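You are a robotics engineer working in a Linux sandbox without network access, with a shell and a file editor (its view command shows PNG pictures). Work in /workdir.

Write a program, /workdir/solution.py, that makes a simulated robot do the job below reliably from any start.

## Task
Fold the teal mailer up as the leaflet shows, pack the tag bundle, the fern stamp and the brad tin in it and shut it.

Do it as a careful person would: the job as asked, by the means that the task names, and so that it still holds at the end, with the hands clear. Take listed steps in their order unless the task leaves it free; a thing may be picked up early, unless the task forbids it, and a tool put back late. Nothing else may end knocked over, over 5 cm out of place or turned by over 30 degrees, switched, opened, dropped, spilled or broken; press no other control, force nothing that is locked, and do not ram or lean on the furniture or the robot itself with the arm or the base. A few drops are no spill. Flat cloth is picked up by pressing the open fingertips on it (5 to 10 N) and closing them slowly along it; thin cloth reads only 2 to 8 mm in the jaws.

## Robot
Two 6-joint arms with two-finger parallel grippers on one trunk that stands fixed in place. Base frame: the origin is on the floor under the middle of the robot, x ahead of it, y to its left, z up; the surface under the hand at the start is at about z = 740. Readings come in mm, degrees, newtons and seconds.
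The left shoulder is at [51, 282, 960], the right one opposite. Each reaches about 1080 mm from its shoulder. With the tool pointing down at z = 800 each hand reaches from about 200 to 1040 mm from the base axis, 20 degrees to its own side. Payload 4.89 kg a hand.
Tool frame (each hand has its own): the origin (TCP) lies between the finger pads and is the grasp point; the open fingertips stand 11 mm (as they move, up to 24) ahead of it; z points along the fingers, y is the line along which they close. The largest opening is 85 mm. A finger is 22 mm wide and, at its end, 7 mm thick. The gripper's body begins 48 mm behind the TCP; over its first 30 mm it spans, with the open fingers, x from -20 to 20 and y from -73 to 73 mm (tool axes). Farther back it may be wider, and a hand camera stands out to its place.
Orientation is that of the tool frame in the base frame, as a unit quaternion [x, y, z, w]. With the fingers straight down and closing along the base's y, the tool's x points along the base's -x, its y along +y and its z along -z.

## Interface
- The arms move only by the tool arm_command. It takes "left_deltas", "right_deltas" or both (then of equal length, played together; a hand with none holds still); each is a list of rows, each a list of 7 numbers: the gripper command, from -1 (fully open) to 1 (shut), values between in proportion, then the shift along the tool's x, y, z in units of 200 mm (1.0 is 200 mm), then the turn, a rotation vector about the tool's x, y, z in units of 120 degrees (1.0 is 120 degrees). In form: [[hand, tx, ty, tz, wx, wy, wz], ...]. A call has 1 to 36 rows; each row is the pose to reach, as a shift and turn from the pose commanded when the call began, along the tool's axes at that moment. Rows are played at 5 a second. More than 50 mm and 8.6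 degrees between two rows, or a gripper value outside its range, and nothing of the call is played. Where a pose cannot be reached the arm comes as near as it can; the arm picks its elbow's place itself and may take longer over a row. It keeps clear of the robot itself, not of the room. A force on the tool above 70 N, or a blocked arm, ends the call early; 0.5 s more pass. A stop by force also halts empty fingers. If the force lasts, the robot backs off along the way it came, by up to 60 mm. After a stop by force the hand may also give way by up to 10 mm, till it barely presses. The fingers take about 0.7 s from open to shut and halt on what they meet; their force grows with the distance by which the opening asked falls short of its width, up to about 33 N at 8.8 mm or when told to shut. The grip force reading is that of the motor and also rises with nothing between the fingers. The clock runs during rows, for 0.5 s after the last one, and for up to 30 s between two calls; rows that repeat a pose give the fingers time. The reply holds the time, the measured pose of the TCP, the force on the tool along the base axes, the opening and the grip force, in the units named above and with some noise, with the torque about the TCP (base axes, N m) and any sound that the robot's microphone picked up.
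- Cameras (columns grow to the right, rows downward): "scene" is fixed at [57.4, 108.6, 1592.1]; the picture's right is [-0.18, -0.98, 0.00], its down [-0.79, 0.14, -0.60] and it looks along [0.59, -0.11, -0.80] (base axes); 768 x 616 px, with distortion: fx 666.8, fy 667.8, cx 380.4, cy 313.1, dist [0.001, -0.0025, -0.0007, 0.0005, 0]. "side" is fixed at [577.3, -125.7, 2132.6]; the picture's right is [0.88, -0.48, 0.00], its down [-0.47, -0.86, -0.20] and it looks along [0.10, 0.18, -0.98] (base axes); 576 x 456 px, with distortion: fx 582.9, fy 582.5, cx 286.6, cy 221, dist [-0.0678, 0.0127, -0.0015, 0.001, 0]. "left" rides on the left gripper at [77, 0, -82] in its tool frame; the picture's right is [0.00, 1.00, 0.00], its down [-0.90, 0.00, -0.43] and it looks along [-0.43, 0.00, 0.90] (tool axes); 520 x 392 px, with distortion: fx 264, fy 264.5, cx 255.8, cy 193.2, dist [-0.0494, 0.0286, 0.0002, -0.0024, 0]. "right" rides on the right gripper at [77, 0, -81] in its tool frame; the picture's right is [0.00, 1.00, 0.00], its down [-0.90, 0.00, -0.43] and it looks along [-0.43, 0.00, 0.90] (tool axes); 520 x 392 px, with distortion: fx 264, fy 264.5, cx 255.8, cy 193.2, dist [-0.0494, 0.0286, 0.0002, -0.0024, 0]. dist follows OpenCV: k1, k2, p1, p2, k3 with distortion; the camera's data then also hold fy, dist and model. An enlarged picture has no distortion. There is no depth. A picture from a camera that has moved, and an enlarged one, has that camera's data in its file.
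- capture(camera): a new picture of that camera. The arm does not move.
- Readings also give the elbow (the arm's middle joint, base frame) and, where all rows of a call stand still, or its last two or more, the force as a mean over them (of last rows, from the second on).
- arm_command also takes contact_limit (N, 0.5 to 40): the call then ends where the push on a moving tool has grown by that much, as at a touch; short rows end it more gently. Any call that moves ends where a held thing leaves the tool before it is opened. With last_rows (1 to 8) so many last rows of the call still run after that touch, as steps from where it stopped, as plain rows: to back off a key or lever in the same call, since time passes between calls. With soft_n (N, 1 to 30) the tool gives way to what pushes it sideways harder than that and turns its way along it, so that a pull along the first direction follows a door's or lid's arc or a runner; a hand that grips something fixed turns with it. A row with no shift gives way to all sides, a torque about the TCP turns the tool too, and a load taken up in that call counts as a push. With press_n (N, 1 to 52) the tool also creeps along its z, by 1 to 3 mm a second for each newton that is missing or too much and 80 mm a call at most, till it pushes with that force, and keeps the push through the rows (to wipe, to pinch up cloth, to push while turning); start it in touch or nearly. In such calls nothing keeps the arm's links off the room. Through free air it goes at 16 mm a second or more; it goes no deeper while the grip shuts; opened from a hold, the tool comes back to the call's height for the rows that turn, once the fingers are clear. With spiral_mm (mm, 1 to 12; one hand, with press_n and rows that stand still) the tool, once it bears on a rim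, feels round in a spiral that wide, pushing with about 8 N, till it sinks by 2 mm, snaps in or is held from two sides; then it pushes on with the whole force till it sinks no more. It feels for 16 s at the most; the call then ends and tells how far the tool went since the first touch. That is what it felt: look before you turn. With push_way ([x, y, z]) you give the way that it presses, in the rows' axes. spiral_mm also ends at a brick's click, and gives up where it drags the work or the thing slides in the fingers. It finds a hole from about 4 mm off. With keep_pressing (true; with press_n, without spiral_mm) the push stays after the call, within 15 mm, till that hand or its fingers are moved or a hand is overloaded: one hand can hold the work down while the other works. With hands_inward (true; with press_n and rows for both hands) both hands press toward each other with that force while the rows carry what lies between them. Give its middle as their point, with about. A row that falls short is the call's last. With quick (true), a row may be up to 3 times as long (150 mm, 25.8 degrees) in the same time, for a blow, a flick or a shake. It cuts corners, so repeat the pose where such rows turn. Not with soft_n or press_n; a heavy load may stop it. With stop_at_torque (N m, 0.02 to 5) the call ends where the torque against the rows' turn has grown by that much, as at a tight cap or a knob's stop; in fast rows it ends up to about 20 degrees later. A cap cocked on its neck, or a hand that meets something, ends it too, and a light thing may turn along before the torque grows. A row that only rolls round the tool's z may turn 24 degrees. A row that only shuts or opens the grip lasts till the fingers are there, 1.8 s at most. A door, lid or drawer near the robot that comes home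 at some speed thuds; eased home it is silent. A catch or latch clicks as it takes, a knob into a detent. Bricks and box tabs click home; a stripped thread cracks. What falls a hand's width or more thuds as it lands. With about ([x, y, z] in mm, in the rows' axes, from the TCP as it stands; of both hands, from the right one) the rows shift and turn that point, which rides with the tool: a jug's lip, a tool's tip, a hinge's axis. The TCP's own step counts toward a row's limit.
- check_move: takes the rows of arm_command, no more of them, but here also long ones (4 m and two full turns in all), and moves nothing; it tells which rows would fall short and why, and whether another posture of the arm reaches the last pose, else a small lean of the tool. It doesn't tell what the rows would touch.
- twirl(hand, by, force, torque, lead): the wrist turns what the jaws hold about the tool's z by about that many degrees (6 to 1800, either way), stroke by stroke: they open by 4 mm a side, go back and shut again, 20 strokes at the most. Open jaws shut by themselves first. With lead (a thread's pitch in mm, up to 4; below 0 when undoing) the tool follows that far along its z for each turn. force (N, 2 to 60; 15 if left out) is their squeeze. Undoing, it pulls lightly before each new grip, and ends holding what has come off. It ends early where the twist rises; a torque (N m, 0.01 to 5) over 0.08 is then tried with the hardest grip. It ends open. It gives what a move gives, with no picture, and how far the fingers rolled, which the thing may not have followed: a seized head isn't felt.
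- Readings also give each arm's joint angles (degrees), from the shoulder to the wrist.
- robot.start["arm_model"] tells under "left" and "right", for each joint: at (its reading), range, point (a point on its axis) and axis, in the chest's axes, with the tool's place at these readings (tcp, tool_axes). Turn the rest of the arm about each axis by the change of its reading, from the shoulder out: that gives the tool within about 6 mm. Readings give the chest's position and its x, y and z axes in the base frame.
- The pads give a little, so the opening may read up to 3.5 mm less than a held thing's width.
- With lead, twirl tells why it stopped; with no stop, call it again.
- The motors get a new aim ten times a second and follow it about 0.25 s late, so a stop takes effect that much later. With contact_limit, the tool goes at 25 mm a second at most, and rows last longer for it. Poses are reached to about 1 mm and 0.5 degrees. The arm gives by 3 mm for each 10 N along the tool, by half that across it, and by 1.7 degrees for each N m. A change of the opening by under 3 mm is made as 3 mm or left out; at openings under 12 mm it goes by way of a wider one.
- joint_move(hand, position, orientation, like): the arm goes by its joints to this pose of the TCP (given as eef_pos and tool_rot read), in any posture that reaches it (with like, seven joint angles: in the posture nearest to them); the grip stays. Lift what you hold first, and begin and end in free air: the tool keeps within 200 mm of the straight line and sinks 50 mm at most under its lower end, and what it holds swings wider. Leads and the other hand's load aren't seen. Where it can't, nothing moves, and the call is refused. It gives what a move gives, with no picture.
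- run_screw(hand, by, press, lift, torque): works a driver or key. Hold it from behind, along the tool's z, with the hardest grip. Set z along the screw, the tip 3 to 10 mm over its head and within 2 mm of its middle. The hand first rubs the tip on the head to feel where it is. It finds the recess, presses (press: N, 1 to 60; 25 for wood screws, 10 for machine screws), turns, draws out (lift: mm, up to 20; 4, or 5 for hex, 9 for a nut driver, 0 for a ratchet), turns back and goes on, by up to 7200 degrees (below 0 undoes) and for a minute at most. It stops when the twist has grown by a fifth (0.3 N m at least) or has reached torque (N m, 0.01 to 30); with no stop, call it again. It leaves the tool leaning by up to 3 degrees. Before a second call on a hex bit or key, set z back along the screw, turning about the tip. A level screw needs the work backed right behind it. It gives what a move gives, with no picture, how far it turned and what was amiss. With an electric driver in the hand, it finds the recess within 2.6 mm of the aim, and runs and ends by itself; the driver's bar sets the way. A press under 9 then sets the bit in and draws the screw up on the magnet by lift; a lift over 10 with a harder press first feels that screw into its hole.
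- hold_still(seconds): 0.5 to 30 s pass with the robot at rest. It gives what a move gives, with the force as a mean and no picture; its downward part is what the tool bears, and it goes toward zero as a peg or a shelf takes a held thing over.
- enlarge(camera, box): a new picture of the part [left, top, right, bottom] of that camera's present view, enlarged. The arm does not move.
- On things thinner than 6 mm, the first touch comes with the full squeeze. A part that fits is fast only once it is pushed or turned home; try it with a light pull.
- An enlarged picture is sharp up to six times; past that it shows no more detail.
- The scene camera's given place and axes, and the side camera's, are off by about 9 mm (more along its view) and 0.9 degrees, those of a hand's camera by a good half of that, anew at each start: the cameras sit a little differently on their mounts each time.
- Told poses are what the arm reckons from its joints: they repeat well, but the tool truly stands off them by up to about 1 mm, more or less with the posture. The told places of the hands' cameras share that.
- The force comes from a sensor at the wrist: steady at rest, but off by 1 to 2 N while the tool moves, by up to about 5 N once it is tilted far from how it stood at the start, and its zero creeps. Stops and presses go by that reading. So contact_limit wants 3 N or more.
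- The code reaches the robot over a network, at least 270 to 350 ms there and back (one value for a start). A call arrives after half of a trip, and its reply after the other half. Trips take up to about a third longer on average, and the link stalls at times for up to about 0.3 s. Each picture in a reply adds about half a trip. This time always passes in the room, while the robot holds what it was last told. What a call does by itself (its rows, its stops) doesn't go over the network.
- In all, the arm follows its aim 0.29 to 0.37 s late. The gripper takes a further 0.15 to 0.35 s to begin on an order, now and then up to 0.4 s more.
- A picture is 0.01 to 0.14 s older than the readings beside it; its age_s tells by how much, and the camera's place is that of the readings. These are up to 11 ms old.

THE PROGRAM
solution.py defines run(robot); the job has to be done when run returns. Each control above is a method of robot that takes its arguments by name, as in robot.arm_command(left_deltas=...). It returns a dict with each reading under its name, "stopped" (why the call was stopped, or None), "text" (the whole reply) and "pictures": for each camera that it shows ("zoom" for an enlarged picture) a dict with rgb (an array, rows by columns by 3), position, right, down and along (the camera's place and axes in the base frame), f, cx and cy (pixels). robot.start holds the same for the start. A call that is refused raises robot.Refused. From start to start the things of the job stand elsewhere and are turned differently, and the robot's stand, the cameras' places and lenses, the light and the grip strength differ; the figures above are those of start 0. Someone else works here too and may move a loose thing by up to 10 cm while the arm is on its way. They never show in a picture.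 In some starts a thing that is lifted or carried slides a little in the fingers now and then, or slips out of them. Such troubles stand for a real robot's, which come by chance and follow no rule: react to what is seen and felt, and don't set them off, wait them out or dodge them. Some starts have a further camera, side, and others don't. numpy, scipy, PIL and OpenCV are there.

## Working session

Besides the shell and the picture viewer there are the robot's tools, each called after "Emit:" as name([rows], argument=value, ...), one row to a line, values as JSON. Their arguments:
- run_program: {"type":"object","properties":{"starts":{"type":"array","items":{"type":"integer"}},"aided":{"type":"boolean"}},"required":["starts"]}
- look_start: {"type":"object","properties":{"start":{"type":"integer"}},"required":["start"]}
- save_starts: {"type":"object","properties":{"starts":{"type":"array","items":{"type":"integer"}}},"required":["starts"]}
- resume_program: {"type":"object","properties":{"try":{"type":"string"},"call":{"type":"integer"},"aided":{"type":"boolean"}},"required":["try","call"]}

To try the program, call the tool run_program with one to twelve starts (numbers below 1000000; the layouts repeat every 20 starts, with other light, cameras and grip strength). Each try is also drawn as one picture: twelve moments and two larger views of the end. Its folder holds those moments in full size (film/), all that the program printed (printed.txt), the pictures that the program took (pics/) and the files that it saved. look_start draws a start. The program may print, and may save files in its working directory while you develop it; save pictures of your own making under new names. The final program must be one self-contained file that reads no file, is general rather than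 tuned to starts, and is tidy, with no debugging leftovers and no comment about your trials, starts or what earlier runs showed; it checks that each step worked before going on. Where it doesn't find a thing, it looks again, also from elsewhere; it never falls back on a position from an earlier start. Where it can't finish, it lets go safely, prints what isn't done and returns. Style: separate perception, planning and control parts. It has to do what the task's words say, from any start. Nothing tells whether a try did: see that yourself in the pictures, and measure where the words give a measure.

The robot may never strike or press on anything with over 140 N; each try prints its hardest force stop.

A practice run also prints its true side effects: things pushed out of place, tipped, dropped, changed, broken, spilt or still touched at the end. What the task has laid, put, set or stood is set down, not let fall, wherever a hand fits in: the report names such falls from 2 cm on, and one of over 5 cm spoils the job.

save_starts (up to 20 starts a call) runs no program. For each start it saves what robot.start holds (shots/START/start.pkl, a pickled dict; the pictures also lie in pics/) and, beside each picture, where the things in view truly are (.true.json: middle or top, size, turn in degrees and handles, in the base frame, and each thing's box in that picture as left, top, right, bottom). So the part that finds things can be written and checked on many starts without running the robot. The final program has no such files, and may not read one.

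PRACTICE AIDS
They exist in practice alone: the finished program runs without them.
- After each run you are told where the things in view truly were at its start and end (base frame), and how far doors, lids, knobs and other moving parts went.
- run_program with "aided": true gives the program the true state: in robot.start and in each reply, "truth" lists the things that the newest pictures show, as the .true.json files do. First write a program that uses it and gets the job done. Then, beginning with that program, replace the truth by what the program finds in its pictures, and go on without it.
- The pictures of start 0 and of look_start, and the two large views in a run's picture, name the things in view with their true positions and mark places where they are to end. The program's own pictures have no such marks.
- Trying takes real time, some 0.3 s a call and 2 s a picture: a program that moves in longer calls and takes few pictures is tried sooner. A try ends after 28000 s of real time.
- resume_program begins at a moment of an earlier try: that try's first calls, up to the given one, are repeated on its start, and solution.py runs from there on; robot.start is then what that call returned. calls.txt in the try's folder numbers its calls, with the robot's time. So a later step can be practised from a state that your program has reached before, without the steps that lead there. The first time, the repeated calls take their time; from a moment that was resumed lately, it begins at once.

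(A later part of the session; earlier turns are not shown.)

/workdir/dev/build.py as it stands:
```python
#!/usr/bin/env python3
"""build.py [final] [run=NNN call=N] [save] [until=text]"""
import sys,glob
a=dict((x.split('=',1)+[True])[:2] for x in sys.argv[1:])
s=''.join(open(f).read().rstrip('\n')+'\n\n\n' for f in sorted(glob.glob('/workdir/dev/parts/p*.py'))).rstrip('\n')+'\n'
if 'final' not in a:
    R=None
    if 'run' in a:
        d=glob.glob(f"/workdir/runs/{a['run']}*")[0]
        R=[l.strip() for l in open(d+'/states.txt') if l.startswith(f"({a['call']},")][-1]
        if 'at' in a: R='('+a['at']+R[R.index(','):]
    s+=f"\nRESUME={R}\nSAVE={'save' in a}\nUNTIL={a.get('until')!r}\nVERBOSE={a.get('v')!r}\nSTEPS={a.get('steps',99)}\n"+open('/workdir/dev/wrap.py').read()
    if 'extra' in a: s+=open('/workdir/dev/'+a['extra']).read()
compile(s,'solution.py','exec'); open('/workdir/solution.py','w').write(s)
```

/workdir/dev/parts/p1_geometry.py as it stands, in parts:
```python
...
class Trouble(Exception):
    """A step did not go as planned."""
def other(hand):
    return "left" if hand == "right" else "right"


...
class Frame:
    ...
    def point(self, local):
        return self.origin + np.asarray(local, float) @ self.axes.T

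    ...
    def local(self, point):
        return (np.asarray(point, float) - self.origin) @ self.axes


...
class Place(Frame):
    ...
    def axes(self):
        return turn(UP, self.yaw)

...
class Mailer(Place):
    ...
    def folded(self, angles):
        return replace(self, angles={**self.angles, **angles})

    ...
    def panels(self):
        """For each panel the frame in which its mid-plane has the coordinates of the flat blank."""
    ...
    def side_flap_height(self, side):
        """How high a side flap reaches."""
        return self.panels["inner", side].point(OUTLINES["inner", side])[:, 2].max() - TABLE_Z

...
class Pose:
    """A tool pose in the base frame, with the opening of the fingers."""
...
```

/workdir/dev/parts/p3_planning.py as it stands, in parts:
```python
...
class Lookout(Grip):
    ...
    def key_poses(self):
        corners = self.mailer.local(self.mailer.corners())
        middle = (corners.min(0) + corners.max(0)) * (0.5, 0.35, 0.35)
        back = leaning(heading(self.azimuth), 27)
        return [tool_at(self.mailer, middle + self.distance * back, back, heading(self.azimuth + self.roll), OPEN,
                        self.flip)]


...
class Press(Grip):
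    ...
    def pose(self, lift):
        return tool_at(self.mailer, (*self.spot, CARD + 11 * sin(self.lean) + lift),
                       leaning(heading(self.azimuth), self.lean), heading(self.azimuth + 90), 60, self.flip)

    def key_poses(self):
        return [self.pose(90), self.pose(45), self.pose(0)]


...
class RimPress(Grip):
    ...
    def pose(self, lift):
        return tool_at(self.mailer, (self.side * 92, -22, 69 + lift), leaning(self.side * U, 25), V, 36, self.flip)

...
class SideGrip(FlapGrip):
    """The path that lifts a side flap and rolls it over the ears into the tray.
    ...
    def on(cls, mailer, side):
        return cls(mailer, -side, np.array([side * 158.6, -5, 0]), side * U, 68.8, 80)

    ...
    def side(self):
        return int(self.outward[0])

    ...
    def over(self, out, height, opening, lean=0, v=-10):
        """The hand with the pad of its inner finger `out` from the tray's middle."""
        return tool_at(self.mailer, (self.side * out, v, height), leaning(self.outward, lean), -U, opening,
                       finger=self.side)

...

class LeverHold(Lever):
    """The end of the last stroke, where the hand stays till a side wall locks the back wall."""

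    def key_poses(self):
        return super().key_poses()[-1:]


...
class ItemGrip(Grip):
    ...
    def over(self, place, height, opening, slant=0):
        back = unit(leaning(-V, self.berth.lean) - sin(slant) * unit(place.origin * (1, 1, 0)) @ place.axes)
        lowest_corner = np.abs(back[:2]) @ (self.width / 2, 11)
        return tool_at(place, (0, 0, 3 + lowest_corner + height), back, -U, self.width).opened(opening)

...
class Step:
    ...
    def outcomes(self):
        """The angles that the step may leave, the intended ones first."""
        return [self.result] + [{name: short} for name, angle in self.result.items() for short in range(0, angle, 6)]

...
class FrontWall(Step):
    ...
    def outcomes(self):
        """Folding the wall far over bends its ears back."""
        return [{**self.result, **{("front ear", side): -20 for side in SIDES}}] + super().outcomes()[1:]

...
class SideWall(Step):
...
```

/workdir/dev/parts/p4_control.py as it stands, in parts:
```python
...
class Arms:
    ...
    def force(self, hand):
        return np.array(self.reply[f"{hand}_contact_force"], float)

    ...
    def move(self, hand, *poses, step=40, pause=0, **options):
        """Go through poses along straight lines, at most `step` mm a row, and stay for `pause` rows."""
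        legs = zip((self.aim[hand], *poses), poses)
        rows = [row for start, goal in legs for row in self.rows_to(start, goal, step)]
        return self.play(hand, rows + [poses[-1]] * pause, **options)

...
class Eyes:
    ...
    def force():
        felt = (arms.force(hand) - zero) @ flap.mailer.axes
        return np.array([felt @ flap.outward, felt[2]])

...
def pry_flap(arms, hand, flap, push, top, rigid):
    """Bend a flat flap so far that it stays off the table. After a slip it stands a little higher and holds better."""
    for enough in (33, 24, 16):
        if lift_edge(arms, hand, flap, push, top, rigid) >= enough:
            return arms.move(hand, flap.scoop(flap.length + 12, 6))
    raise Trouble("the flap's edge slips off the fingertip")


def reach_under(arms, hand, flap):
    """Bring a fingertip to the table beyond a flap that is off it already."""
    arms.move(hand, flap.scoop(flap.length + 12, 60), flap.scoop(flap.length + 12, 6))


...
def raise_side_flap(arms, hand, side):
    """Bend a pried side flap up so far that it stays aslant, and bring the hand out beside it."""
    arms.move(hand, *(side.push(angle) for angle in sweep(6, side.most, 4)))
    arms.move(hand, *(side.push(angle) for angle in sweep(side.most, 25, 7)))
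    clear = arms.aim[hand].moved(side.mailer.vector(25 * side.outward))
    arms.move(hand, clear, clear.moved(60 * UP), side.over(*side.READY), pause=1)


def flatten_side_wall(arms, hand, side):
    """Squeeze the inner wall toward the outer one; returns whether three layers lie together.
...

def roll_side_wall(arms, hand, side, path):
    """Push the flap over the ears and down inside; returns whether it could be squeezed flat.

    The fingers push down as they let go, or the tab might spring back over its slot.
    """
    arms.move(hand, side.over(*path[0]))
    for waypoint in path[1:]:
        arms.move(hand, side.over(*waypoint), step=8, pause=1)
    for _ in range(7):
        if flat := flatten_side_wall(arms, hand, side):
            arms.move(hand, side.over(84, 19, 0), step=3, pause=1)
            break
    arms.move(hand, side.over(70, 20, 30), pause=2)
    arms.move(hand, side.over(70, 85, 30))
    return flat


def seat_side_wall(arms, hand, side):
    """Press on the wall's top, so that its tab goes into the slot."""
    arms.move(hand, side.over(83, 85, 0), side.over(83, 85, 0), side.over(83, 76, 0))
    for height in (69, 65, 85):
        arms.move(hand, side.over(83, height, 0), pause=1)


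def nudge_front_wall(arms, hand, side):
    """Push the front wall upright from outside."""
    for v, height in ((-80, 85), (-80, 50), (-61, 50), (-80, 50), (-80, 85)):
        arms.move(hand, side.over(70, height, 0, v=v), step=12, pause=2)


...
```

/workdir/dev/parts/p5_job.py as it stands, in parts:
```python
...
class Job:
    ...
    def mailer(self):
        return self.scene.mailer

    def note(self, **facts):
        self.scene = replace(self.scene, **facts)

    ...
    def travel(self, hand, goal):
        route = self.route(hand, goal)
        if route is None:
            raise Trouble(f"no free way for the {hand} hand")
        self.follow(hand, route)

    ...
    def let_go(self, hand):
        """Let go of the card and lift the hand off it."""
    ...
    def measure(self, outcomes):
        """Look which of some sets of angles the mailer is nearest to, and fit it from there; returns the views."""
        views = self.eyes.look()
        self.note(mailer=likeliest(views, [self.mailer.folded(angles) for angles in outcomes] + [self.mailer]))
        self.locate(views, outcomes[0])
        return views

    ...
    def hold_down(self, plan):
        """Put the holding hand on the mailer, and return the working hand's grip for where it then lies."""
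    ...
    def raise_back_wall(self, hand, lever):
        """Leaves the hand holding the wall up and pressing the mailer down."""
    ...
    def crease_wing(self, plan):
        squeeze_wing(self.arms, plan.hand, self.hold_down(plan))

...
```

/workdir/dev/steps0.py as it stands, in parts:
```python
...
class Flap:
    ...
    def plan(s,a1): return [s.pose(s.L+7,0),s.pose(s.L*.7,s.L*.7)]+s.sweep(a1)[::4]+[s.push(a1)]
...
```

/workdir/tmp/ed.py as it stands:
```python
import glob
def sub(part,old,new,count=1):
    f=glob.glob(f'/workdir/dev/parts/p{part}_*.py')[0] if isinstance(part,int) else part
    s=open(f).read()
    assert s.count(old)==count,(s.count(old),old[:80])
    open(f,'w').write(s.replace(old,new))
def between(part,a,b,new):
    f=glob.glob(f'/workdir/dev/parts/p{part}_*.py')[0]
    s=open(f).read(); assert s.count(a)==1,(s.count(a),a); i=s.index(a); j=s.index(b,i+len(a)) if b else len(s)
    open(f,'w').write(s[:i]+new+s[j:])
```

```bash
cd /workdir; cat dev/parts/p5*.py
```

```text
# ======================================================================================
# The job
# ======================================================================================

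class Lost(Exception):
    """The job cannot go on."""


class Job:
    """Looks, plans the next step, does it and looks again, till no step is left."""

    def __init__(self, robot):
        self.arms = Arms(robot)
        self.eyes = Eyes(robot, self.arms)
        self.scene = Scene()
        self.rng = np.random.default_rng(0)
        self.first_views = [self.eyes.view(camera, robot.start) for camera in robot.start["pictures"]]

    @property
    def mailer(self):
        return self.scene.mailer

    def note(self, **facts):
        self.scene = replace(self.scene, **facts)

    # ---- moving through free air

    def route(self, hand, goal):
        arms = self.arms
        arms.settle(hand)
        return plan_route(self.scene, hand, arms.aim[hand], goal, arms.balls(other(hand)), arms.load[hand], self.rng)

    def travel(self, hand, goal):
        route = self.route(hand, goal)
        if route is None:
            raise Trouble(f"no free way for the {hand} hand")
        self.follow(hand, route)

    def follow(self, hand, route):
        self.arms.move(hand, *route, step=45, pause=1)
        self.arms.settle(hand)
        if np.linalg.norm(self.arms.aim[hand].position - route[-1].position) > 10:
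            raise Trouble(f"the {hand} hand fell short of its goal")

    def arrange(self, goals):
        """Bring both hands to their goals, in whichever order the way is free."""
        for hand in goals:
            if route := self.route(hand, goals[hand]):
                self.follow(hand, route)
                return self.travel(other(hand), goals[other(hand)])
        self.travel("right", rest_poses()["right"])
        for hand in HANDS:
            self.travel(hand, goals[hand])

    def let_go(self, hand):
        """Let go of the card and lift the hand off it."""
        arms = self.arms
        with suppress(Trouble):
            if arms.aim[hand].opening < 10 and arms.opening(hand) > 1:
                arms.grip(hand, 28)
            if arms.aim[hand].position[2] < TABLE_Z + 140:
                if lift := plan_lift(hand, arms.aim[hand], arms.balls(other(hand))):
                    arms.move(hand, lift[0], lift[-1], step=25)
        arms.settle(hand)

    # ---- looking

    def survey(self):
        """Find the mailer and the room, and learn from the flat blank how the cameras sit."""
        eyes = self.eyes
        for ahead, aside in ((380, 380), (450, 250), (300, 550)):
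            self.arrange(rest_poses(ahead, aside))
            views = eyes.look()
            mailer = search_mailer(views, Mailer(550, 0, 0), 560, 180)
            mailer = fit_mailer(views, mailer, (), eyes.mounts, [*HANDS, *eyes.fixed], (16, 10, 5, 3))
            if overlap(views, mailer) < 0.85:
                eyes.mounts.clear()
                continue
            self.find_room(views + self.first_views, mailer)
            for roll, flip, distance in ((90, 1, 340), (90, -1, 260), (0, 1, 300)):
                self.arrange(plan_lookouts(self.scene, roll, [flip], distance))
                views += eyes.look(HANDS)
            mailer = fit_mailer(views, mailer, (), eyes.mounts, [*HANDS, *eyes.fixed], (10, 5, 3, 2))
            if min(overlap([view], mailer) for view in views[-6:]) > 0.9:
                self.find_room(views + self.first_views, mailer)
                for name in ITEMS:
                    self.find_loose(name, views)
                return
        raise Lost("the mailer was not found")

    def find_room(self, views, mailer):
        for view in views:
            view.mount(self.eyes.mounts[view.camera])
        table = self.scene.table
        table = find_table(views, table, 80, 6) if table else find_table(views, Place(mailer.x, mailer.y, -90), 400, 90)
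        self.note(mailer=mailer, table=table, leaflet=find_leaflet(views, table))

    def find_loose(self, name, views):
        """Where an item lies on the table; if these views do not show it, a hand looks from other places."""
        table = self.scene.table
        for x in (None, 200, 0, -200):
            if x is not None:
                spot = Mailer(0, 0, 0).at(table.place(x, -120, 0))
                plan = plan_pair(self.scene, [Lookout(spot, flip, azimuth, 0, 350) for azimuth in (-90, -135, 180, -45)
                                              for flip in FLIPS], standbys(self.mailer), [self.mailer], floor=BARE)
                if plan.work:
                    with suppress(Trouble):
                        self.take_places(plan)
                views = self.eyes.look()
            place = name in self.scene.items and find_near(views, self.scene, name)
            if place := place or find_on_table(views, self.scene, name):
                self.scene = self.scene.with_item(name, place)
                return
        raise Lost(f"the {name} was not found")

    def locate(self, views, hinges=()):
        """Measure the mailer's place and some of its hinges; if it is not about where it was, search for it."""
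        mailer = fit_mailer(views, self.mailer, hinges)
        if overlap(views, mailer) < 0.88:
            found = search_mailer(views, self.mailer, 144, 48)
            if found.distance(mailer) > 10 and overlap(views, found) > overlap(views, mailer):
                mailer = fit_mailer(views, found, hinges)
        self.note(mailer=self.mailer.at(mailer).folded({name: mailer.angle(name) for name in hinges}))

    def measure(self, outcomes):
        """Look which of some sets of angles the mailer is nearest to, and fit it from there; returns the views."""
        views = self.eyes.look()
        self.note(mailer=likeliest(views, [self.mailer.folded(angles) for angles in outcomes] + [self.mailer]))
        self.locate(views, outcomes[0])
        return views

    def inspect(self, step):
        """Look the work over from both sides, to see what a step has left and where the items are."""
        with suppress(Trouble):
            self.arrange(plan_lookouts(self.scene))
        views = self.measure(step.outcomes() if step else [{}])
        if isinstance(step, Pack):
            if place := find_in_tray(views, self.scene, step.name):
                self.scene = self.scene.with_packed(step.name, self.mailer.local(place.origin)[:2])
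            elif step.done(self.scene) and (place := find_on_table(views, self.scene, step.name)):
                self.scene = self.scene.with_item(step.name, place)
        for name in ITEMS:
            if name not in self.scene.packed:
                self.find_loose(name, views)

    def aimed(self, grip):
        """Look again from close by, and set a grip to where the mailer now lies."""
        self.locate(self.eyes.look())
        if self.mailer.distance(grip.mailer) > 25:
            raise Trouble("the mailer has moved")
        return replace(grip, mailer=self.mailer)

    # ---- the steps

    def take_places(self, plan):
        self.arrange({plan.hand: plan.work.key_poses()[0], other(plan.hand): plan.hold.key_poses()[0]})

    def hold_down(self, plan):
        """Put the holding hand on the mailer, and return the working hand's grip for where it then lies."""
        hand, hold = other(plan.hand), self.aimed(plan.hold)
        if isinstance(hold, Pinch):
            self.arms.move(hand, hold.pose(30), step=20)
            pinch(self.arms, hand, hold.layers)
        else:
            self.arms.move(hand, hold.pose(12), hold.pose(4), step=25)
            self.arms.press(hand, hold.force)
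        return self.aimed(plan.work)

    def fold_flap(self, plan):
        flap, front = self.hold_down(plan), isinstance(plan.step, FrontWall)
        if max(flap.mailer.angle(name) for name in plan.step.result) < 10:
            pry_flap(self.arms, plan.hand, flap, 8, 33 if front else 42, rigid=True)
        else:
            reach_under(self.arms, plan.hand, flap)
        crease_flap(self.arms, plan.hand, flap, 15 if front else 0)

    def fold_by_fork(self, plan):
        fork, ear = self.hold_down(plan), isinstance(plan.step, FrontEar)
        turn_fork(self.arms, plan.hand, fork, 15 if ear else 0)
        if ear:
            right_front_wall(self.arms, plan.hand, fork)
        leave_fork(self.arms, plan.hand, fork)

    def raise_back_wall(self, hand, lever):
        """Leaves the hand holding the wall up and pressing the mailer down."""
        for _ in range(5):
            self.measure([{"back": angle} for angle in range(0, 57, 3)])
            lever = replace(lever, mailer=self.mailer)
            stroke = lever.next_stroke()
            lever_back_wall(self.arms, hand, lever, stroke)
            if stroke is lever.STROKES[-1]:
                return self.arms.press(hand, 20)
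            ease_back_wall(self.arms, hand, lever, stroke)
            self.note(mailer=self.mailer.folded({"back": 0.4 * stroke.most}))
        raise Trouble("the back wall takes no crease")

    def fold_back_wall(self, plan):
        self.raise_back_wall(plan.hand, self.hold_down(plan))
        hand = other(plan.hand)
        self.let_go(hand)
        self.note(mailer=self.mailer.folded({"back": 88}))
        self.travel(hand, SideGrip.on(self.mailer, plan.step.side).key_poses()[0])
        self.measure([{"back": angle} for angle in (88, 92, 84, 80, 76, 72)])
        if not 84 < self.mailer.angle("back") < 91.5:
            raise Trouble(f"the back wall stands at {self.mailer.angle('back'):.0f} degrees")
        self.roll_in(hand, SideGrip.on(self.mailer, plan.step.side))

    def fold_side_wall(self, plan):
        self.roll_in(plan.hand, self.hold_down(plan))

    def roll_in(self, hand, side):
        """Roll a side wall in from however it stands, till its tab clicks."""
        arms, clicks = self.arms, self.arms.clicks
        for _ in range(7):
            rolled, height = self.mailer.rolled(side.side), self.mailer.side_flap_height(side.side)
            if rolled or height > 68:
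                if roll_side_wall(arms, hand, side, side.RIGHTING if rolled else side.STANDING + side.WIPING):
                    seat_side_wall(arms, hand, side)
                if arms.clicks > clicks:
                    return
                if rolled:
                    nudge_front_wall(arms, hand, side)
                arms.move(hand, side.over(100, 110, 75, 30), side.over(*side.READY), pause=1)
            else:
                if height < 30:
                    pry_flap(arms, hand, side, 4.5, 42, rigid=False)
                else:
                    reach_under(arms, hand, side)
                raise_side_flap(arms, hand, side)
            self.measure(SideWall(side.side).outcomes())
            side = replace(side, mailer=self.mailer)
        raise Trouble("the side wall's tab did not click home")

    def crease_wing(self, plan):
        squeeze_wing(self.arms, plan.hand, self.hold_down(plan))

    def shut(self, plan):
        shut_lid(self.arms, plan.hand, self.hold_down(plan))

    def slide(self, plan):
        arms, hand, slide = self.arms, plan.hand, self.aimed(plan.work)
        arms.move(hand, slide.pose(32), step=20)
        pinch(arms, hand)
        arms.move(hand, *slide.along(0)[1:], step=10, pause=1)
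        self.note(mailer=self.mailer.at(slide.places[-1]))

    def pack(self, plan):
        arms, hand, grip, name = self.arms, plan.hand, plan.work, plan.step.name
        seen = find_near(self.eyes.look([hand]), self.scene, name)
        if not seen:
            self.scene = self.scene.without(name)
            raise Trouble(f"the {name} has moved")
        twist = 0 if seen.face.round else wrap(2 * (seen.yaw - self.scene.items[name].yaw)) / 2
        grip = replace(grip, pick=Place(seen.x, seen.y, grip.pick.yaw + twist))
        take_item(arms, hand, grip)
        self.scene, arms.load[hand] = self.scene.without(name), grip.length
        try:
            self.put_in(hand, grip)
        except Trouble:
            self.put_back(hand, grip)
            raise
        finally:
            arms.load[hand] = 0
            if name not in self.scene.packed:
                self.scene = self.scene.with_item(name, seen)

    def put_in(self, hand, grip):
        arms = self.arms
        if carry := plan_carry(self.scene, hand, grip, arms.balls(other(hand))):
            arms.move(hand, *carry, step=32, pause=1)
        else:
            arms.move(hand, grip.taking(90, grip.tight), step=20)
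            self.travel(hand, grip.putting(90, grip.tight))
        grip = self.aimed(grip)
        arms.move(hand, grip.putting(82, grip.tight))
        if not holds_item(arms, hand, grip):
            raise Trouble(f"the {grip.name} slipped out of the fingers")
        if set_down(arms, hand, grip.putting(0, grip.tight)) > 28:
            arms.move(hand, grip.putting(90, grip.tight), step=20)
            raise Trouble(f"the {grip.name} met something on its way into the tray")
        arms.load[hand] = 0
        arms.grip(hand, grip.loose)
        self.scene = self.scene.with_packed(grip.name, grip.berth.spot)
        arms.move(hand, grip.putting(90, grip.loose), step=20)
        if grip.berth.lengthwise:
            shove_item(arms, hand, grip)

    def put_back(self, hand, grip):
        """Set an item that is still in the fingers down where it was taken from, or else where the hand is."""
        arms = self.arms
        if arms.load[hand] and holds_item(arms, hand, grip):
            with suppress(Trouble):
                self.travel(hand, grip.taking(90, grip.tight))
            height = arms.aim[hand].position[2] - grip.taking(0, grip.tight).position[2]
            set_down(arms, hand, arms.aim[hand].moved(-height * UP))
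            arms.load[hand] = 0
            arms.grip(hand, grip.wide)

    def do(self, plan):
        routine = {FrontWall: self.fold_flap, BackEar: self.fold_flap, FrontEar: self.fold_by_fork,
                   BackWall: self.fold_back_wall, SideWall: self.fold_side_wall, Pack: self.pack,
                   Wing: self.fold_by_fork, WingCrease: self.crease_wing, Tuck: self.fold_by_fork,
                   Shut: self.shut}.get(type(plan.step), self.slide)
        try:
            self.take_places(plan)
            routine(plan)
        except Trouble as trouble:
            print(f"trouble with '{plan.step or 'slide the mailer'}': {trouble}")
        for hand in (plan.hand, other(plan.hand)):
            self.let_go(hand)
        self.inspect(plan.step)

    def work(self):
        attempts = Counter()
        while due_stages(self.scene):
            plan = plan_next(self.scene, self.rng)
            if plan.slack < BARE:
                raise Lost("there is no room for the next step")
            attempts[str(plan.step)] += 1
            if attempts[str(plan.step)] > (5 if plan.step else 12):
                raise Lost(f"'{plan.step}' keeps failing")
            self.do(plan)


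def run(robot):
    job = Job(robot)
    try:
        job.survey()
        job.work()
        print("The mailer is folded, packed and shut.")
    except (Lost, Trouble, robot.Refused) as reason:
        for hand in HANDS:
            job.let_go(hand)
        stages = due_stages(job.scene) if job.mailer else STAGES
        print(f"Stopped: {reason}. Not done:", "; ".join(str(stage[0]) for stage in stages))
```

```bash
cd /workdir; cat dev/x7.py; echo ------; cat dev/x8.py; echo -----; cat dev/x9.py; echo ----; cat dev/wrap.py; cat dev/c.sh
```

```text
def turned(m,pose,degrees):
    rotation=turn(m.vector(U),degrees); hinge=m.point((0,HALF_DEPTH,CARD/2))
    return Pose(hinge+rotation@(pose.position-hinge),rotation@pose.axes,pose.opening)
def run(robot):
    job=begin(robot,'wall'); usetruth(job); arms=job.arms; hand='right'
    arms.aim['left']=arms.aim['left'].opened(0)
    for _ in range(4):
        job.measure([{"back": angle} for angle in (88, 92, 84, 80, 76, 72)])
        b=job.mailer.angle('back')
        if 85<b<90: break
        arms.move('left',turned(job.mailer,arms.aim['left'],88-b),pause=3)
    job.note(mailer=job.mailer.folded(side_wall(1,RAISED)))
    job.measure(SideWall(1).outcomes()); job.report('m'); log('height',job.mailer.side_flap_height(1))
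    side=SideGrip.on(job.mailer,1)
    if roll_side_wall(arms, hand, side, side.STANDING + side.WIPING): seat_side_wall(arms, hand, side)
    job.report('end')
------

def turned(m,pose,degrees):
    rotation=turn(m.vector(U),degrees); hinge=m.point((0,HALF_DEPTH,CARD/2))
    return Pose(hinge+rotation@(pose.position-hinge),rotation@pose.axes,pose.opening)
def run(robot):
    job=begin(robot,'wall'); usetruth(job); arms=job.arms; hand='right'
    arms.aim['left']=arms.aim['left'].opened(0)
    for _ in range(4):
        job.measure([{"back": angle} for angle in (88, 92, 84, 80, 76, 72)])
        b=job.mailer.angle('back')
        if 85<b<90: break
        arms.move('left',turned(job.mailer,arms.aim['left'],87.5-b),pause=3)
    side=SideGrip.on(job.mailer,1)
    for w in side.CREASING: arms.move(hand, side.over(*w), step=8, pause=1)
    if roll_side_wall(arms, hand, side, side.RIGHTING): seat_side_wall(arms, hand, side)
    job.report('end')
-----

def run(robot):
    job=begin(robot,'wall'); arms=job.arms; hand='right'
    job.eyes.look(); M=true_mailer(job.p.T); job.note(mailer=replace(M,angles={**job.mailer.angles,**M.angles}))
    arms.aim['left']=arms.aim['left'].opened(0); arms.aim[hand]=a=arms.aim[hand].opened(0)
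    side=SideGrip.on(job.mailer,1)
    for d in (8,12,16,20,23):
        arms.move(hand,a.moved(-d*UP),step=3,pause=2); log(arms.reply['right_grasp_force'])
    arms.move(hand, side.over(70, 20, 30), pause=2)
    arms.move(hand, side.over(70, 85, 30))
    job.report('end')
----

# ---------------- development wrapper ----------------
import pickle,time as _time,traceback
THR=0.9
LOG=open('log.txt','w'); np.set_printoptions(precision=1,suppress=True,linewidth=200)
def log(*a): print(*a,file=LOG); LOG.flush()
def print(*a,_p=print,**k):
    _p(*a,**k)
    if 'file' not in k: _p(*a,file=LOG); LOG.flush()
class Proxy:
    def __init__(s,r): s.r=r; s.start=r.start; s.Refused=r.Refused; s.n=RESUME[0] if RESUME else 0; s.T={}; s.t=0; s.job=None; s.last={}; s.foot={}; s.see(r.start)
    def see(s,r):
        t=r.get('truth',[]); t=t['things'] if isinstance(t,dict) else t
        s.T.update({x['name']:x for x in t}); s.t=r.get('time_s',s.t)
    def __getattr__(s,k):
        def f(**kw):
            r=getattr(s.r,k)(**kw); s.n+=1; s.see(r)
            if r.get('stopped'): log(f'   #{s.n} STOP',r['stopped'][:110])
            for l in r['text'].split('\n'):
                if 'heard' in l or 'short' in l or 'reach' in l: log(f'   #{s.n}',l[:160])
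            if 'would meet' in r['text'] and k=='arm_command':
                a,b=[body_balls(h,np.delete(np.array([r[h+'_joint angles']],float),2,1),[min(85,r[h+'_opening'])])[0] for h in HANDS]
                g=cdist(a[:,:3],b[:,:3])-a[:,3:]-b[:,3]; i,j=np.unravel_index(g.argmin(),g.shape); log('      gap',g.min().round(1),i,j,r['left_joint angles'],r['right_joint angles'])
            if VERBOSE and k!='capture' and s.job and s.job.mailer and re.search(VERBOSE,s.job.doing):
                m=s.job.mailer; h=[x for x in HANDS if x+'_deltas' in kw]; M=true_mailer(s.T); t=''
                for x in h:
                    P=Pose(np.array(r[x+'_eef_pos']),Rotation.from_quat(r[x+'_tool_rot']).as_matrix(),min(85,r[x+'_opening']))
                    t+=f"{x[0]} {m.local(P.tips())} o{r[x+'_opening']:.1f} F{np.array(r[x+'_contact_force'])@m.axes} M{np.array(r[x+'_moment'])@m.axes*10} oF{np.array(r[other(x)+'_contact_force'])@m.axes} oM{np.array(r[other(x)+'_moment'])@m.axes*10}"
                if M:
                    t+=f' box{m.local(M.origin)[:2]}{wrap(M.yaw-m.yaw):.1f} '+' '.join(f'{short(n)}={a:.1f}' for n,a in M.angles.items() if abs(a-s.last.get(n,0))>THR)
                    s.last.update({n:a for n,a in M.angles.items() if abs(a-s.last.get(n,0))>THR})
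                    for sd in SIDES:
                        o,tt,i=(M.angle((k,sd)) for k in ('outer','top','inner'))
                        if o>70 and tt+i>140 and s.foot.get(sd)!=(o,tt,i):
                            s.foot={**s.foot,sd:(o,tt,i)}; t+=f" foot{'LR'[sd>0]}=({88.2+67*cos(o)+6.9*cos(o+tt)+65.3*cos(o+tt+i):.1f},{1.5+67*sin(o)+6.9*sin(o+tt)+65.3*sin(o+tt+i):.1f}|{o},{tt},{i})"
                    for it in ITEMS:
                        if it in s.job.doing and it in s.T: t+=f" {m.local(s.T[it]['centre'])} {wrap(s.T[it]['yaw']-m.yaw):.0f} {s.T[it]['tilt']}"
                log(f'      .{s.n}',t)
            if k=='capture' and SAVE: pickle.dump({**s.job.arms.reply,**r},open(f'c{s.n:04d}.pkl','wb'))
            return r
        return f
NAMES={'front wall':'front','back wall':'back','lid':'lid','tuck flap':'tuck'}
for _s,_n in ((-1,'left'),(1,'right')): NAMES.update({_n+' front ear':('front ear',_s),_n+' back ear':('back ear',_s),_n+' lid wing':('wing',_s),_n+' outer wall':('outer',_s),_n+' wall top':('top',_s),_n+' inner wall':('inner',_s)})
def short(n): return n[0].upper() if isinstance(n,str) else ''.join(w[0] for w in n[0].split())+'LR'[n[1]>0]
def true_mailer(T):
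    A=[];B=[]
    for k,p in {'teal mailer':(0,0),'teal mailer front wall':(0,-51.5),'teal mailer back wall':(0,51.5),'teal mailer left outer wall':(-88.2,0),'teal mailer right outer wall':(88.2,0)}.items():
        if k in T: A.append(p); B.append(T[k].get('pivot',T[k]['centre'])[:2])
    if not A: return None
    ax=[np.degrees(np.arctan2(T[k]['axis'][1],T[k]['axis'][0]))+d for k,d in (('teal mailer back wall',0),('teal mailer front wall',180),('teal mailer left outer wall',-90),('teal mailer right outer wall',90)) if k in T]
    if 'teal mailer' in T: ax.append(T['teal mailer']['yaw'])
    yaw=ax[0]+np.mean([wrap(a-ax[0]) for a in ax]); c=(np.array(B)-np.array(A)@turn(UP,yaw)[:2,:2].T).mean(0)
    return Mailer(c[0],c[1],yaw,{v:T['teal mailer '+k]['now'] for k,v in NAMES.items() if 'teal mailer '+k in T})
class DevJob(Job):
    def __init__(s,robot): s.p=robot; s.doing=''; s.count=0; Job.__init__(s,robot); robot.job=s
    def report(s,tag,full=True):
        m=s.mailer; M=true_mailer(s.p.T); e=''
        if M: e=f'err {M.local(m.origin)[:2]} {wrap(m.yaw-M.yaw):.1f} '
        if full: e+=' '.join(f'{short(n)}={m.angle(n):.0f}'+(f'/{M.angle(n):.0f}' if M and n in M.angles else '') for n in PANELS if abs(m.angle(n))>2 or (M and abs(M.angle(n))>2))
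        log(f'{tag} #{s.p.n} t={s.p.t:.0f}',e)
    def locate(s,views,hinges=()):
        b=s.mailer; Job.locate(s,views,hinges); s.ov=overlap(views,s.mailer)
    def measure(s,o):
        v=Job.measure(s,o)
        if list(o[0])==['back']: M=true_mailer(s.p.T); s.report(f'   back {s.mailer.angle("back"):.1f}/{M.angle("back") if M else 0}',False)
        return v
    def aimed(s,grip):
        try: return Job.aimed(s,grip)
        finally: s.report(f'   aim moved={s.mailer.distance(grip.mailer):.1f} ov={s.ov:.2f}',isinstance(grip,(SideGrip,LidGrip)))
    def state(s):
        pl=lambda p:(round(float(p.x),2),round(float(p.y),2),round(float(p.yaw),2))
        open('states.txt','a').write(repr((s.p.n,pl(s.scene.table),pl(s.scene.leaflet),pl(s.mailer),{k:round(float(v),1) for k,v in s.mailer.angles.items()},{k:(*pl(v),ITEMS[k].faces.index(v.face)) for k,v in s.scene.items.items()},{k:tuple(map(float,v)) for k,v in s.scene.packed.items()},{k:[round(float(x),3) for x in v] for k,v in s.eyes.mounts.items()}))+'\n')
    def survey(s):
        if RESUME:
            _,t,l,m,a,i,p,mo=RESUME; s.scene=Scene(Place(*t),Place(*l),Mailer(*m,a),{k:Lying(*v[:3],ITEMS[k].faces[(*v,0)[3]]) for k,v in i.items()},p if isinstance(p,dict) else {k:ITEMS[k].berths[0].spot for k in p}); s.eyes.mounts.update({k:np.array(v) for k,v in mo.items()}); s.eyes.fixed=[k for k in mo if k not in HANDS]
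            for h in HANDS:
                if s.arms.aim[h].opening>82: s.arms.aim[h]=s.arms.aim[h].opened(OPEN)
            return
        Job.survey(s); s.report('survey'); s.state()
        log('   mounts',{k:v for k,v in s.eyes.mounts.items()})
    def inspect(s,expected):
        Job.inspect(s,expected); s.report(f'  inspect ov={s.ov:.2f}'); s.state()
        M=true_mailer(s.p.T)
        if M and 'pack' in s.doing: log('   packed',[(M.local(s.p.T[k]['centre']),round(wrap(s.p.T[k]['yaw']-M.yaw)),s.p.T[k]['tilt']) for k in ITEMS if k in s.scene.packed and k in s.p.T])
    def do(s,plan):
        s.doing=str(plan.step or 'slide'); s.count+=1
        if (UNTIL and re.search(UNTIL,s.doing)) or s.count>STEPS: raise Lost('until')
        log(f'{plan.step or "slide to "+str(np.array([*s.scene.table.local(plan.work.places[-1].origin)[:2],wrap(plan.work.places[-1].yaw-s.scene.table.yaw)]))} [{plan.hand} slack {plan.slack:.0f}] #{s.p.n} real={_time.time()-T0:.0f}')
        Job.do(s,plan)
_run=run; _Job=Job
def run(robot):
    global T0
    T0=_time.time(); job=DevJob(Proxy(robot))
    try:
        job.survey(); job.work(); print('DONE')
    except Exception as e:
        print('ENDED',repr(e)[:200]); log(traceback.format_exc()[-900:] if not isinstance(e,Lost) else '')
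def begin(robot,doing='x'):
    global T0
    T0=_time.time(); job=DevJob(Proxy(robot)); job.survey(); job.doing=doing
    return job
def usetruth(job):
    job.eyes.look(); M=true_mailer(job.p.T); job.note(mailer=replace(M,angles={**job.mailer.angles,**M.angles}))
#!/bin/bash
cd /workdir; R=${1:-$(ls -d runs/* | tail -1)}; sed 's/ M\[[^]]*\]//; s/oF.*box\[[^]]*\][-0-9.]*//; s/stopped in row.*//; s/^ *//; s/ foot[LR]=(\([^|]*\)|[^)]*)/ f(\1)/g; s/  */ /g' $R/log.txt | cut -c1-140
```

```bash
cd /workdir; grep -h "back [789][0-9]\.[0-9]/" runs/084*/log.txt; ls runs | tail -12; grep -n "" runs/084_start118/states.txt | cut -c1-80 | head -20
```

```text
   back 87.9/87.9 #262 t=745 err [0.6 0.8] 0.1 
   back 88.5/89.0 #251 t=682 err [ 1.3 -0.1] 0.8 
   back 86.8/86.5 #248 t=650 err [-0.3  3. ] -1.0 
   back 87.5/87.4 #270 t=740 err [0.9 0.2] 0.2 
   back 86.7/87.1 #302 t=877 err [-0.6 -1.3] 0.6 
   back 89.6/90.3 #286 t=836 err [-1.4  0.4] 0.5 
   back 87.6/87.7 #240 t=668 err [0.8 0.4] 0.1 
   back 90.0/90.2 #283 t=828 err [0.  0.8] -0.3 
   back 89.3/89.4 #257 t=685 err [0.3 0.4] 0.2 
   back 86.3/86.4 #256 t=695 err [ 1.3 -0.3] 0.2 
   back 88.9/89.2 #253 t=699 err [ 0.7 -0.6] 0.6 
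   back 87.6/87.9 #261 t=746 err [-1.1 -0.6] 0.5 
084_start109
084_start118
084_start119
085_start118
086_start100
087_start118
088_start118
089_start118
090_start118
091_start118
092_start118
093_start118
1:(20, (683.5, 125.6, -45.0), (840.5, -5.4, -49.0), (415.12, 155.59, -40.3), {},
2:(56, (683.5, 125.6, -45.0), (840.5, -5.4, -49.0), (415.34, 155.68, -40.33), {(
3:(74, (683.5, 125.6, -45.0), (840.5, -5.4, -49.0), (458.28, 158.35, -67.85), {(
4:(111, (683.5, 125.6, -45.0), (840.5, -5.4, -49.0), (461.07, 159.87, -68.81), {
5:(141, (683.5, 125.6, -45.0), (840.5, -5.4, -49.0), (461.3, 160.32, -68.9), {('
6:(176, (683.5, 125.6, -45.0), (840.5, -5.4, -49.0), (461.68, 159.95, -68.87), {
7:(206, (683.5, 125.6, -45.0), (840.5, -5.4, -49.0), (462.14, 160.02, -68.92), {
8:(523, (683.5, 125.6, -45.0), (840.5, -5.4, -49.0), (413.88, 219.04, -88.08), {
9:(544, (683.5, 125.6, -45.0), (840.5, -5.4, -49.0), (440.8, 262.87, -90.65), {(
10:(564, (683.5, 125.6, -45.0), (840.5, -5.4, -49.0), (462.2, 215.67, -77.58), {
11:(576, (683.5, 125.6, -45.0), (840.5, -5.4, -49.0), (496.59, 220.9, -76.07), {
```

```bash
cd /workdir; dev/c.sh runs/084_start107 | grep -v "STOP\|aim moved" | head -80
```

```text
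survey #21 t=91 err [-0.8 0.7] -0.3 
mounts {'left': array([ 0.2, 0.3, 0.2, 0.9, -1.6, -3.5]), 'right': array([ 0.2, -0.3, 0.1, 1.5, 1.9, 14. ]), 'scene': array([ 0.2, 0.1, -0.2
crease the right back ear [right slack 30] #21 real=281
inspect ov=0.95 #57 t=174 err [-0.9 0.6] -0.3 beR=89/89
slide to [-187.6 -73.8 22. ] [left slack 29] #57 real=387
inspect ov=0.95 #74 t=237 err [-0.9 0.2] -0.3 beR=89/89
fold the front wall up [left slack 27] #74 real=424
inspect ov=0.94 #113 t=354 err [-1. 0.1] -0.4 F=89/88 feL=-18/-16 feR=-17/-16 beR=89/89
fold the right front ear in [right slack 30] #113 real=502
inspect ov=0.93 #144 t=442 err [-1.1 0.3] -0.3 F=89/89 feL=-18/-16 feR=88/87 beR=89/89
crease the left back ear [left slack 30] #144 real=564
inspect ov=0.93 #183 t=550 err [-0.8 0.2] 0.2 F=89/89 feL=-18/-16 beL=91/91 feR=88/87 beR=89/89
slide to [-196.8 -79. 15.8] [left slack 30] #183 real=647
inspect ov=0.93 #200 t=606 err [-1. -0.1] -0.2 F=89/89 feL=-18/-16 beL=91/90 feR=88/87 beR=89/89
fold the left front ear in [left slack 30] #200 real=683
inspect ov=0.93 #235 t=731 err [-0.9 0. ] -0.2 F=89/89 feL=87/86 beL=91/90 feR=88/87 beR=89/89
raise the back wall and roll a side wall in [left slack 24] #235 real=757
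back 0.0/-0.0 #252 t=762 err [-0.9 0.1] -0.3 
back 20.8/20.1 #262 t=785 err [-0.8 0.4] -0.4 
back 32.7/32.0 #272 t=804 err [-0.7 1.1] -0.2 
back 90.0/90.2 #283 t=828 err [0. 0.8] -0.3 
#323 heard: click
inspect ov=0.88 #336 t=939 err [-0.3 0.3] -0.2 F=89/89 B=90/90 feL=87/86 beL=91/90 feR=88/89 beR=89/90 oR=90/90 tR=90/95 iR=90/85
slide to [-156.8 -85.3 16.5] [left slack 30] #336 real=951
inspect ov=0.88 #353 t=996 err [-0.5 1.6] 0.4 F=89/90 B=90/90 feL=87/86 beL=91/90 feR=88/90 beR=89/90 oR=90/90 tR=90/95 iR=90/85
roll the left side wall in [left slack 22] #353 real=988
#407 heard: click
inspect ov=0.90 #420 t=1136 err [-0.8 2.2] 0.1 F=89/90 B=90/89 feL=87/89 beL=91/89 oL=90/90 tL=90/86 iL=90/93 feR=88/90 beR=89/89 oR=90/90 t
pack the tag bundle [right slack 30] #420 real=1089
inspect ov=0.73 #449 t=1224 err [-0.7 1.5] 0.1 F=89/90 B=90/89 feL=87/90 beL=91/89 oL=90/90 tL=90/86 iL=90/93 feR=88/90 beR=89/89 oR=90/90 t
packed [(array([39.4, 3.2, 11. ]), 94, 0)]
pack the fern stamp [left slack 30] #449 real=1140
#450 left hand out of reach, approached as far as the arm can: row 23 (row 23: the arm would meet the other arm; short by 4.0 mm and 1.0 deg
gap 27.2 17 33 [59.8, 59.3, 0.0, 41.3, 102.5, 88.1, -34.9] [-19.3, -7.5, 0.0, 104.5, 85.0, 65.6, 152.3]
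trouble with 'pack the fern stamp': the left hand fell short of its goal
#451 left hand out of reach, approached as far as the arm can: row 1 (row 1: the arm would meet the other arm; short by 6.0 mm and 0.0 degre
gap 27.6 17 33 [59.8, 59.2, 0.0, 41.5, 102.7, 88.0, -35.0] [-19.3, -7.6, 0.0, 104.5, 85.0, 65.6, 152.3]
inspect ov=0.73 #457 t=1244 err [-0.9 1.5] 0.2 F=89/90 B=90/89 feL=87/90 beL=91/89 oL=90/90 tL=90/86 iL=90/93 feR=88/90 beR=89/89 oR=90/90 t
packed [(array([39.4, 3.2, 11. ]), 94, 0)]
pack the fern stamp [left slack 30] #457 real=1157
inspect ov=0.65 #480 t=1310 err [-0.8 1.7] -0.4 F=89/90 B=90/89 feL=87/90 beL=91/89 oL=90/90 tL=90/86 iL=90/93 feR=88/90 beR=89/89 oR=90/90 
packed [(array([43.1, 2.7, 11. ]), 97, 0), (array([-15.6, -19.8, 11. ]), -179, 0)]
pack the brad tin [right slack 30] #480 real=1201
inspect ov=0.58 #506 t=1395 err [-0.7 1.7] -0.3 F=89/90 B=90/89 feL=87/90 beL=91/89 oL=90/90 tL=90/86 iL=90/93 feR=88/90 beR=89/89 oR=90/90 
packed [(array([45.9, 1.8, 11. ]), 96, 0), (array([-15.6, -19.8, 11. ]), -179, 0), (array([-17.2, 21.2, 11. ]), -18, 0)]
bend the right wing in [right slack 30] #506 real=1245
inspect ov=0.55 #534 t=1471 err [-0.9 0.8] 0.1 F=89/90 B=90/90 feL=87/90 beL=91/90 oL=90/90 tL=90/86 iL=90/93 feR=88/90 beR=89/89 wR=51/52 o
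crease the right wing [right slack 30] #534 real=1288
inspect ov=0.62 #566 t=1555 err [-1.1 0.9] 0.1 F=89/90 B=90/90 feL=87/90 beL=91/90 oL=90/90 tL=90/86 iL=90/93 feR=88/90 beR=89/90 wR=92/93 o
bend the left wing in [left slack 30] #566 real=1335
inspect ov=0.57 #595 t=1636 err [-1. 1.] -0.1 F=89/90 B=90/90 feL=87/90 beL=91/90 wL=50/50 oL=90/90 tL=90/86 iL=90/93 feR=88/90 beR=89/90 wR
crease the left wing [left slack 30] #595 real=1382
inspect ov=0.64 #628 t=1734 err [-0.8 1.5] 0.0 F=89/90 B=90/90 feL=87/90 beL=91/90 wL=91/91 oL=90/90 tL=90/86 iL=90/93 feR=88/90 beR=89/90 w
bend the tuck flap [left slack 26] #628 real=1432
inspect ov=0.64 #659 t=1832 err [-0.9 0.6] -0.0 F=89/90 B=90/90 T=40/39 feL=87/90 beL=91/90 wL=91/91 oL=90/90 tL=90/86 iL=90/93 feR=88/90 be
shut the lid [right slack 30] #659 real=1482
inspect ov=0.83 #704 t=1931 err [-0.9 0.8] -0.2 F=89/89 B=90/91 L=88/92 T=94/88 feL=87/90 beL=91/90 wL=91/91 oL=90/90 tL=90/86 iL=90/93 feR=
DONE
```

```bash
cd /workdir; cat > tmp/e1.py <<'EOF'
import sys; sys.path.insert(0,'tmp')
from ed import *
sub(3,'''class LeverHold(Lever):
''','''def swung_with_back_wall(mailer, pose, angle):
    """Where a hand comes to that holds the back wall and takes it to `angle`."""
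    before, after = mailer.panels["back"], mailer.folded({"back": angle}).panels["back"]
    return Pose(after.point(before.local(pose.position)), after.axes @ before.axes.T @ pose.axes, pose.opening)


class LeverHold(Lever):
''')
between(4,'def roll_side_wall(','def seat_side_wall(','''def lead_side_wall(arms, hand, side, path):
    arms.move(hand, side.over(*path[0]))
    for waypoint in path[1:]:
        arms.move(hand, side.over(*waypoint), step=8, pause=1)


def drag_tab_home(arms, hand, side):
    """Push down while the wall is squeezed, so that the pads drag the inner wall's tab into its slot."""
    clicks, zero = arms.clicks, arms.force(hand)[2]
    for height in (19, 15, 11, 7):
        arms.move(hand, side.over(84, height, 0), step=3, pause=2)
        if arms.clicks > clicks or arms.force(hand)[2] - zero > 45:
            break


def lock_side_wall(arms, hand, side):
    """Squeeze a wall that has been led down into the tray; returns whether it could be squeezed flat.

    The fingers push down as they let go, or the tab might spring back over its slot.
    """
    for _ in range(7):
        if flat := flatten_side_wall(arms, hand, side):
            drag_tab_home(arms, hand, side)
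            break
    arms.move(hand, side.over(70, 20, 30), pause=2)
    arms.move(hand, side.over(70, 85, 30))
    return flat


''')
between(5,'    def fold_back_wall(self, plan):','    def crease_wing(','''    def trim_back_wall(self, hand):
        """The held wall creeps forward under the hand, and past upright it would jam the side wall."""
        for _ in range(4):
            self.measure([{"back": angle} for angle in (88, 92, 84, 80, 76, 72)])
            angle = self.mailer.angle("back")
            if 84.5 < angle < 90.3:
                return
            if not 78 < angle < 98:
                break
            self.arms.move(hand, swung_with_back_wall(self.mailer, self.arms.aim[hand], 87.5), pause=3)
        raise Trouble(f"the back wall stands at {angle:.0f} degrees")

    def fold_back_wall(self, plan):
        self.raise_back_wall(plan.hand, self.hold_down(plan))
        hand = other(plan.hand)
        self.let_go(hand)
        self.note(mailer=self.mailer.folded({"back": 88}))
        self.travel(hand, SideGrip.on(self.mailer, plan.step.side).key_poses()[0])
        self.roll_in(hand, plan.step.side, before_each=lambda: self.trim_back_wall(plan.hand))

    def fold_side_wall(self, plan):
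        self.hold_down(plan)
        self.roll_in(plan.hand, plan.step.side)

    def roll_in(self, hand, side, before_each=lambda: None):
        """Roll a side wall in from however it stands, till its tab clicks."""
        clicks = self.arms.clicks
        for _ in range(7):
            before_each()
            self.advance_side_wall(hand, SideGrip.on(self.mailer, side))
            if self.arms.clicks > clicks:
                return
            self.measure(SideWall(side).outcomes())
        raise Trouble("the side wall's tab did not click home")

    def advance_side_wall(self, hand, side):
        """Raise a flap that lies low; roll one that stands or has sprung open, and try to lock it."""
        arms, clicks = self.arms, self.arms.clicks
        rolled, height = self.mailer.rolled(side.side), self.mailer.side_flap_height(side.side)
        if not rolled and height <= 68:
            if height < 30:
                pry_flap(arms, hand, side, 4.5, 42, rigid=False)
            else:
                reach_under(arms, hand, side)
            return raise_side_flap(arms, hand, side)
        for path in (side.CREASING, side.RIGHTING) if rolled else (side.STANDING + side.WIPING,):
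            lead_side_wall(arms, hand, side, path)
        if lock_side_wall(arms, hand, side):
            seat_side_wall(arms, hand, side)
        if arms.clicks == clicks:
            if rolled:
                nudge_front_wall(arms, hand, side)
            arms.move(hand, side.over(100, 110, 75, 30), side.over(*side.READY), pause=1)

''')
EOF
python3 tmp/e1.py; python3 dev/build.py run=084_start118 call=206 steps=1 v=wall
```

```text
(no output)
```

Emit:
resume_program(try="084_start118", call=206, aided=true)

```text
start 118: the program ran to its end; ended at 829 s after 118 calls; force stops 0; side effects: none; picture: runs/094_start118/film.png
truly, at the start (base frame, mm): teal mailer middle [414.0, 156.0, 741.0], turned -40.0 degrees; tag bundle middle [813.0, -110.0, 748.0], turned -41.0 degrees; teal mailer inside top [416.0, 159.0, 743.0], turned -40.0 degrees; fern stamp middle [630.0, -90.0, 748.0], turned 35.0 degrees; brad tin middle [676.0, -146.0, 748.0], turned -135.0 degrees; teal mailer lid middle [523.0, 285.0, 741.0], turned to -0.0 degrees (shut 90.0, open 0.0); teal mailer right lid wing middle [600.0, 219.0, 741.0], turned to 0.0 degrees (shut 90.0, open 0.0); teal mailer back wall middle [469.0, 221.0, 741.0], turned to -0.0 degrees (shut 90.0, open 0.0); teal mailer tuck flap middle [574.0, 345.0, 741.0], turned to -0.0 degrees (shut 90.0, open 0.0); teal mailer right back ear middle [550.0, 150.0, 741.0], turned to 0.0 degrees (shut 90.0, open 0.0); teal mailer left lid wing middle [445.0, 350.0, 741.0], turned to 0.0 degrees (shut 90.0, open 0.0); notched top rail middle [930.0, -442.0, 752.0], turned 45.0 degrees; teal mailer left back ear middle [386.0, 289.0, 741.0], turned to 0.0 degrees (shut 90.0, open 0.0); notched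 top rail middle [969.0, -403.0, 752.0], turned 45.0 degrees; teal mailer right outer wall middle [507.0, 77.0, 741.0], turned to -0.0 degrees (shut 90.0, open 0.0); yellow fence card middle [1020.0, -352.0, 803.0], turned -45.0 degrees
truly, at the end (base frame, mm): teal mailer middle [466.0, 161.0, 741.0], turned -69.0 degrees; tag bundle middle [813.0, -110.0, 748.0], turned -41.0 degrees; teal mailer inside top [470.0, 162.0, 743.0], turned -69.0 degrees; fern stamp middle [630.0, -90.0, 748.0], turned 35.0 degrees; brad tin middle [676.0, -146.0, 748.0], turned -135.0 degrees; teal mailer tuck flap middle [517.0, 180.0, 938.0], turned to -0.0 degrees (shut 90.0, open 0.0); teal mailer right lid wing middle [552.0, 84.0, 858.0], turned to -1.3 degrees (shut 90.0, open 0.0); teal mailer left lid wing middle [480.0, 274.0, 858.0], turned to -0.0 degrees (shut 90.0, open 0.0); teal mailer lid middle [516.0, 179.0, 858.0], turned to -0.5 degrees (shut 90.0, open 0.0); teal mailer right wall top middle [496.0, 81.0, 809.0], turned to 88.6 degrees (shut 90.0, open 0.0); teal mailer right outer wall middle [497.0, 78.0, 775.0], turned to 89.6 degrees (shut 90.0, open 0.0); teal mailer right inner wall middle [495.0, 85.0, 776.0], turned to 90.7 degrees (shut 90.0, open 0.0); teal mailer left front ear middle [408.0, 231.0, 774.0], turned to 87.1 degrees (shut 90.0, open 0.0); teal mailer left back ear middle [464.0, 251.0, 774.0], turned to 89.1 degrees (shut 90.0, open 0.0); teal mailer front wall middle [417.0, 143.0, 775.0], turned to 88.7 degrees (shut 90.0, open 0.0); teal mailer back wall middle [515.0, 179.0, 775.0], turned to 89.7 degrees (shut 90.0, open 0.0)
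truly, parts that move: teal mailer lid turns from 90 (shut) to 0 (open) degrees: -0 at the start, -0.5 to -0 on the way, -0.5 at the end; teal mailer right lid wing turns from 90 (shut) to 0 (open) degrees: 0 at the start, -1.4 to 0.1 on the way, -1.3 at the end; teal mailer back wall turns from 90 (shut) to 0 (open) degrees: -0 at the start, -0 to 91.7 on the way, 89.7 at the end; teal mailer tuck flap turns from 90 (shut) to 0 (open) degrees: -0 at the start, -0 to -0 on the way, -0 at the end; teal mailer right back ear turns from 90 (shut) to 0 (open) degrees: 0 at the start, 0 to 90.1 on the way, 89.4 at the end; teal mailer left lid wing turns from 90 (shut) to 0 (open) degrees: 0 at the start, 0 to 0.1 on the way, -0 at the end; teal mailer left back ear turns from 90 (shut) to 0 (open) degrees: 0 at the start, 0 to 93 on the way, 89.1 at the end; teal mailer right outer wall turns from 90 (shut) to 0 (open) degrees: -0 at the start, -0.3 to 90.4 on the way, 89.6 at the end
ENDED Lost('until')
```

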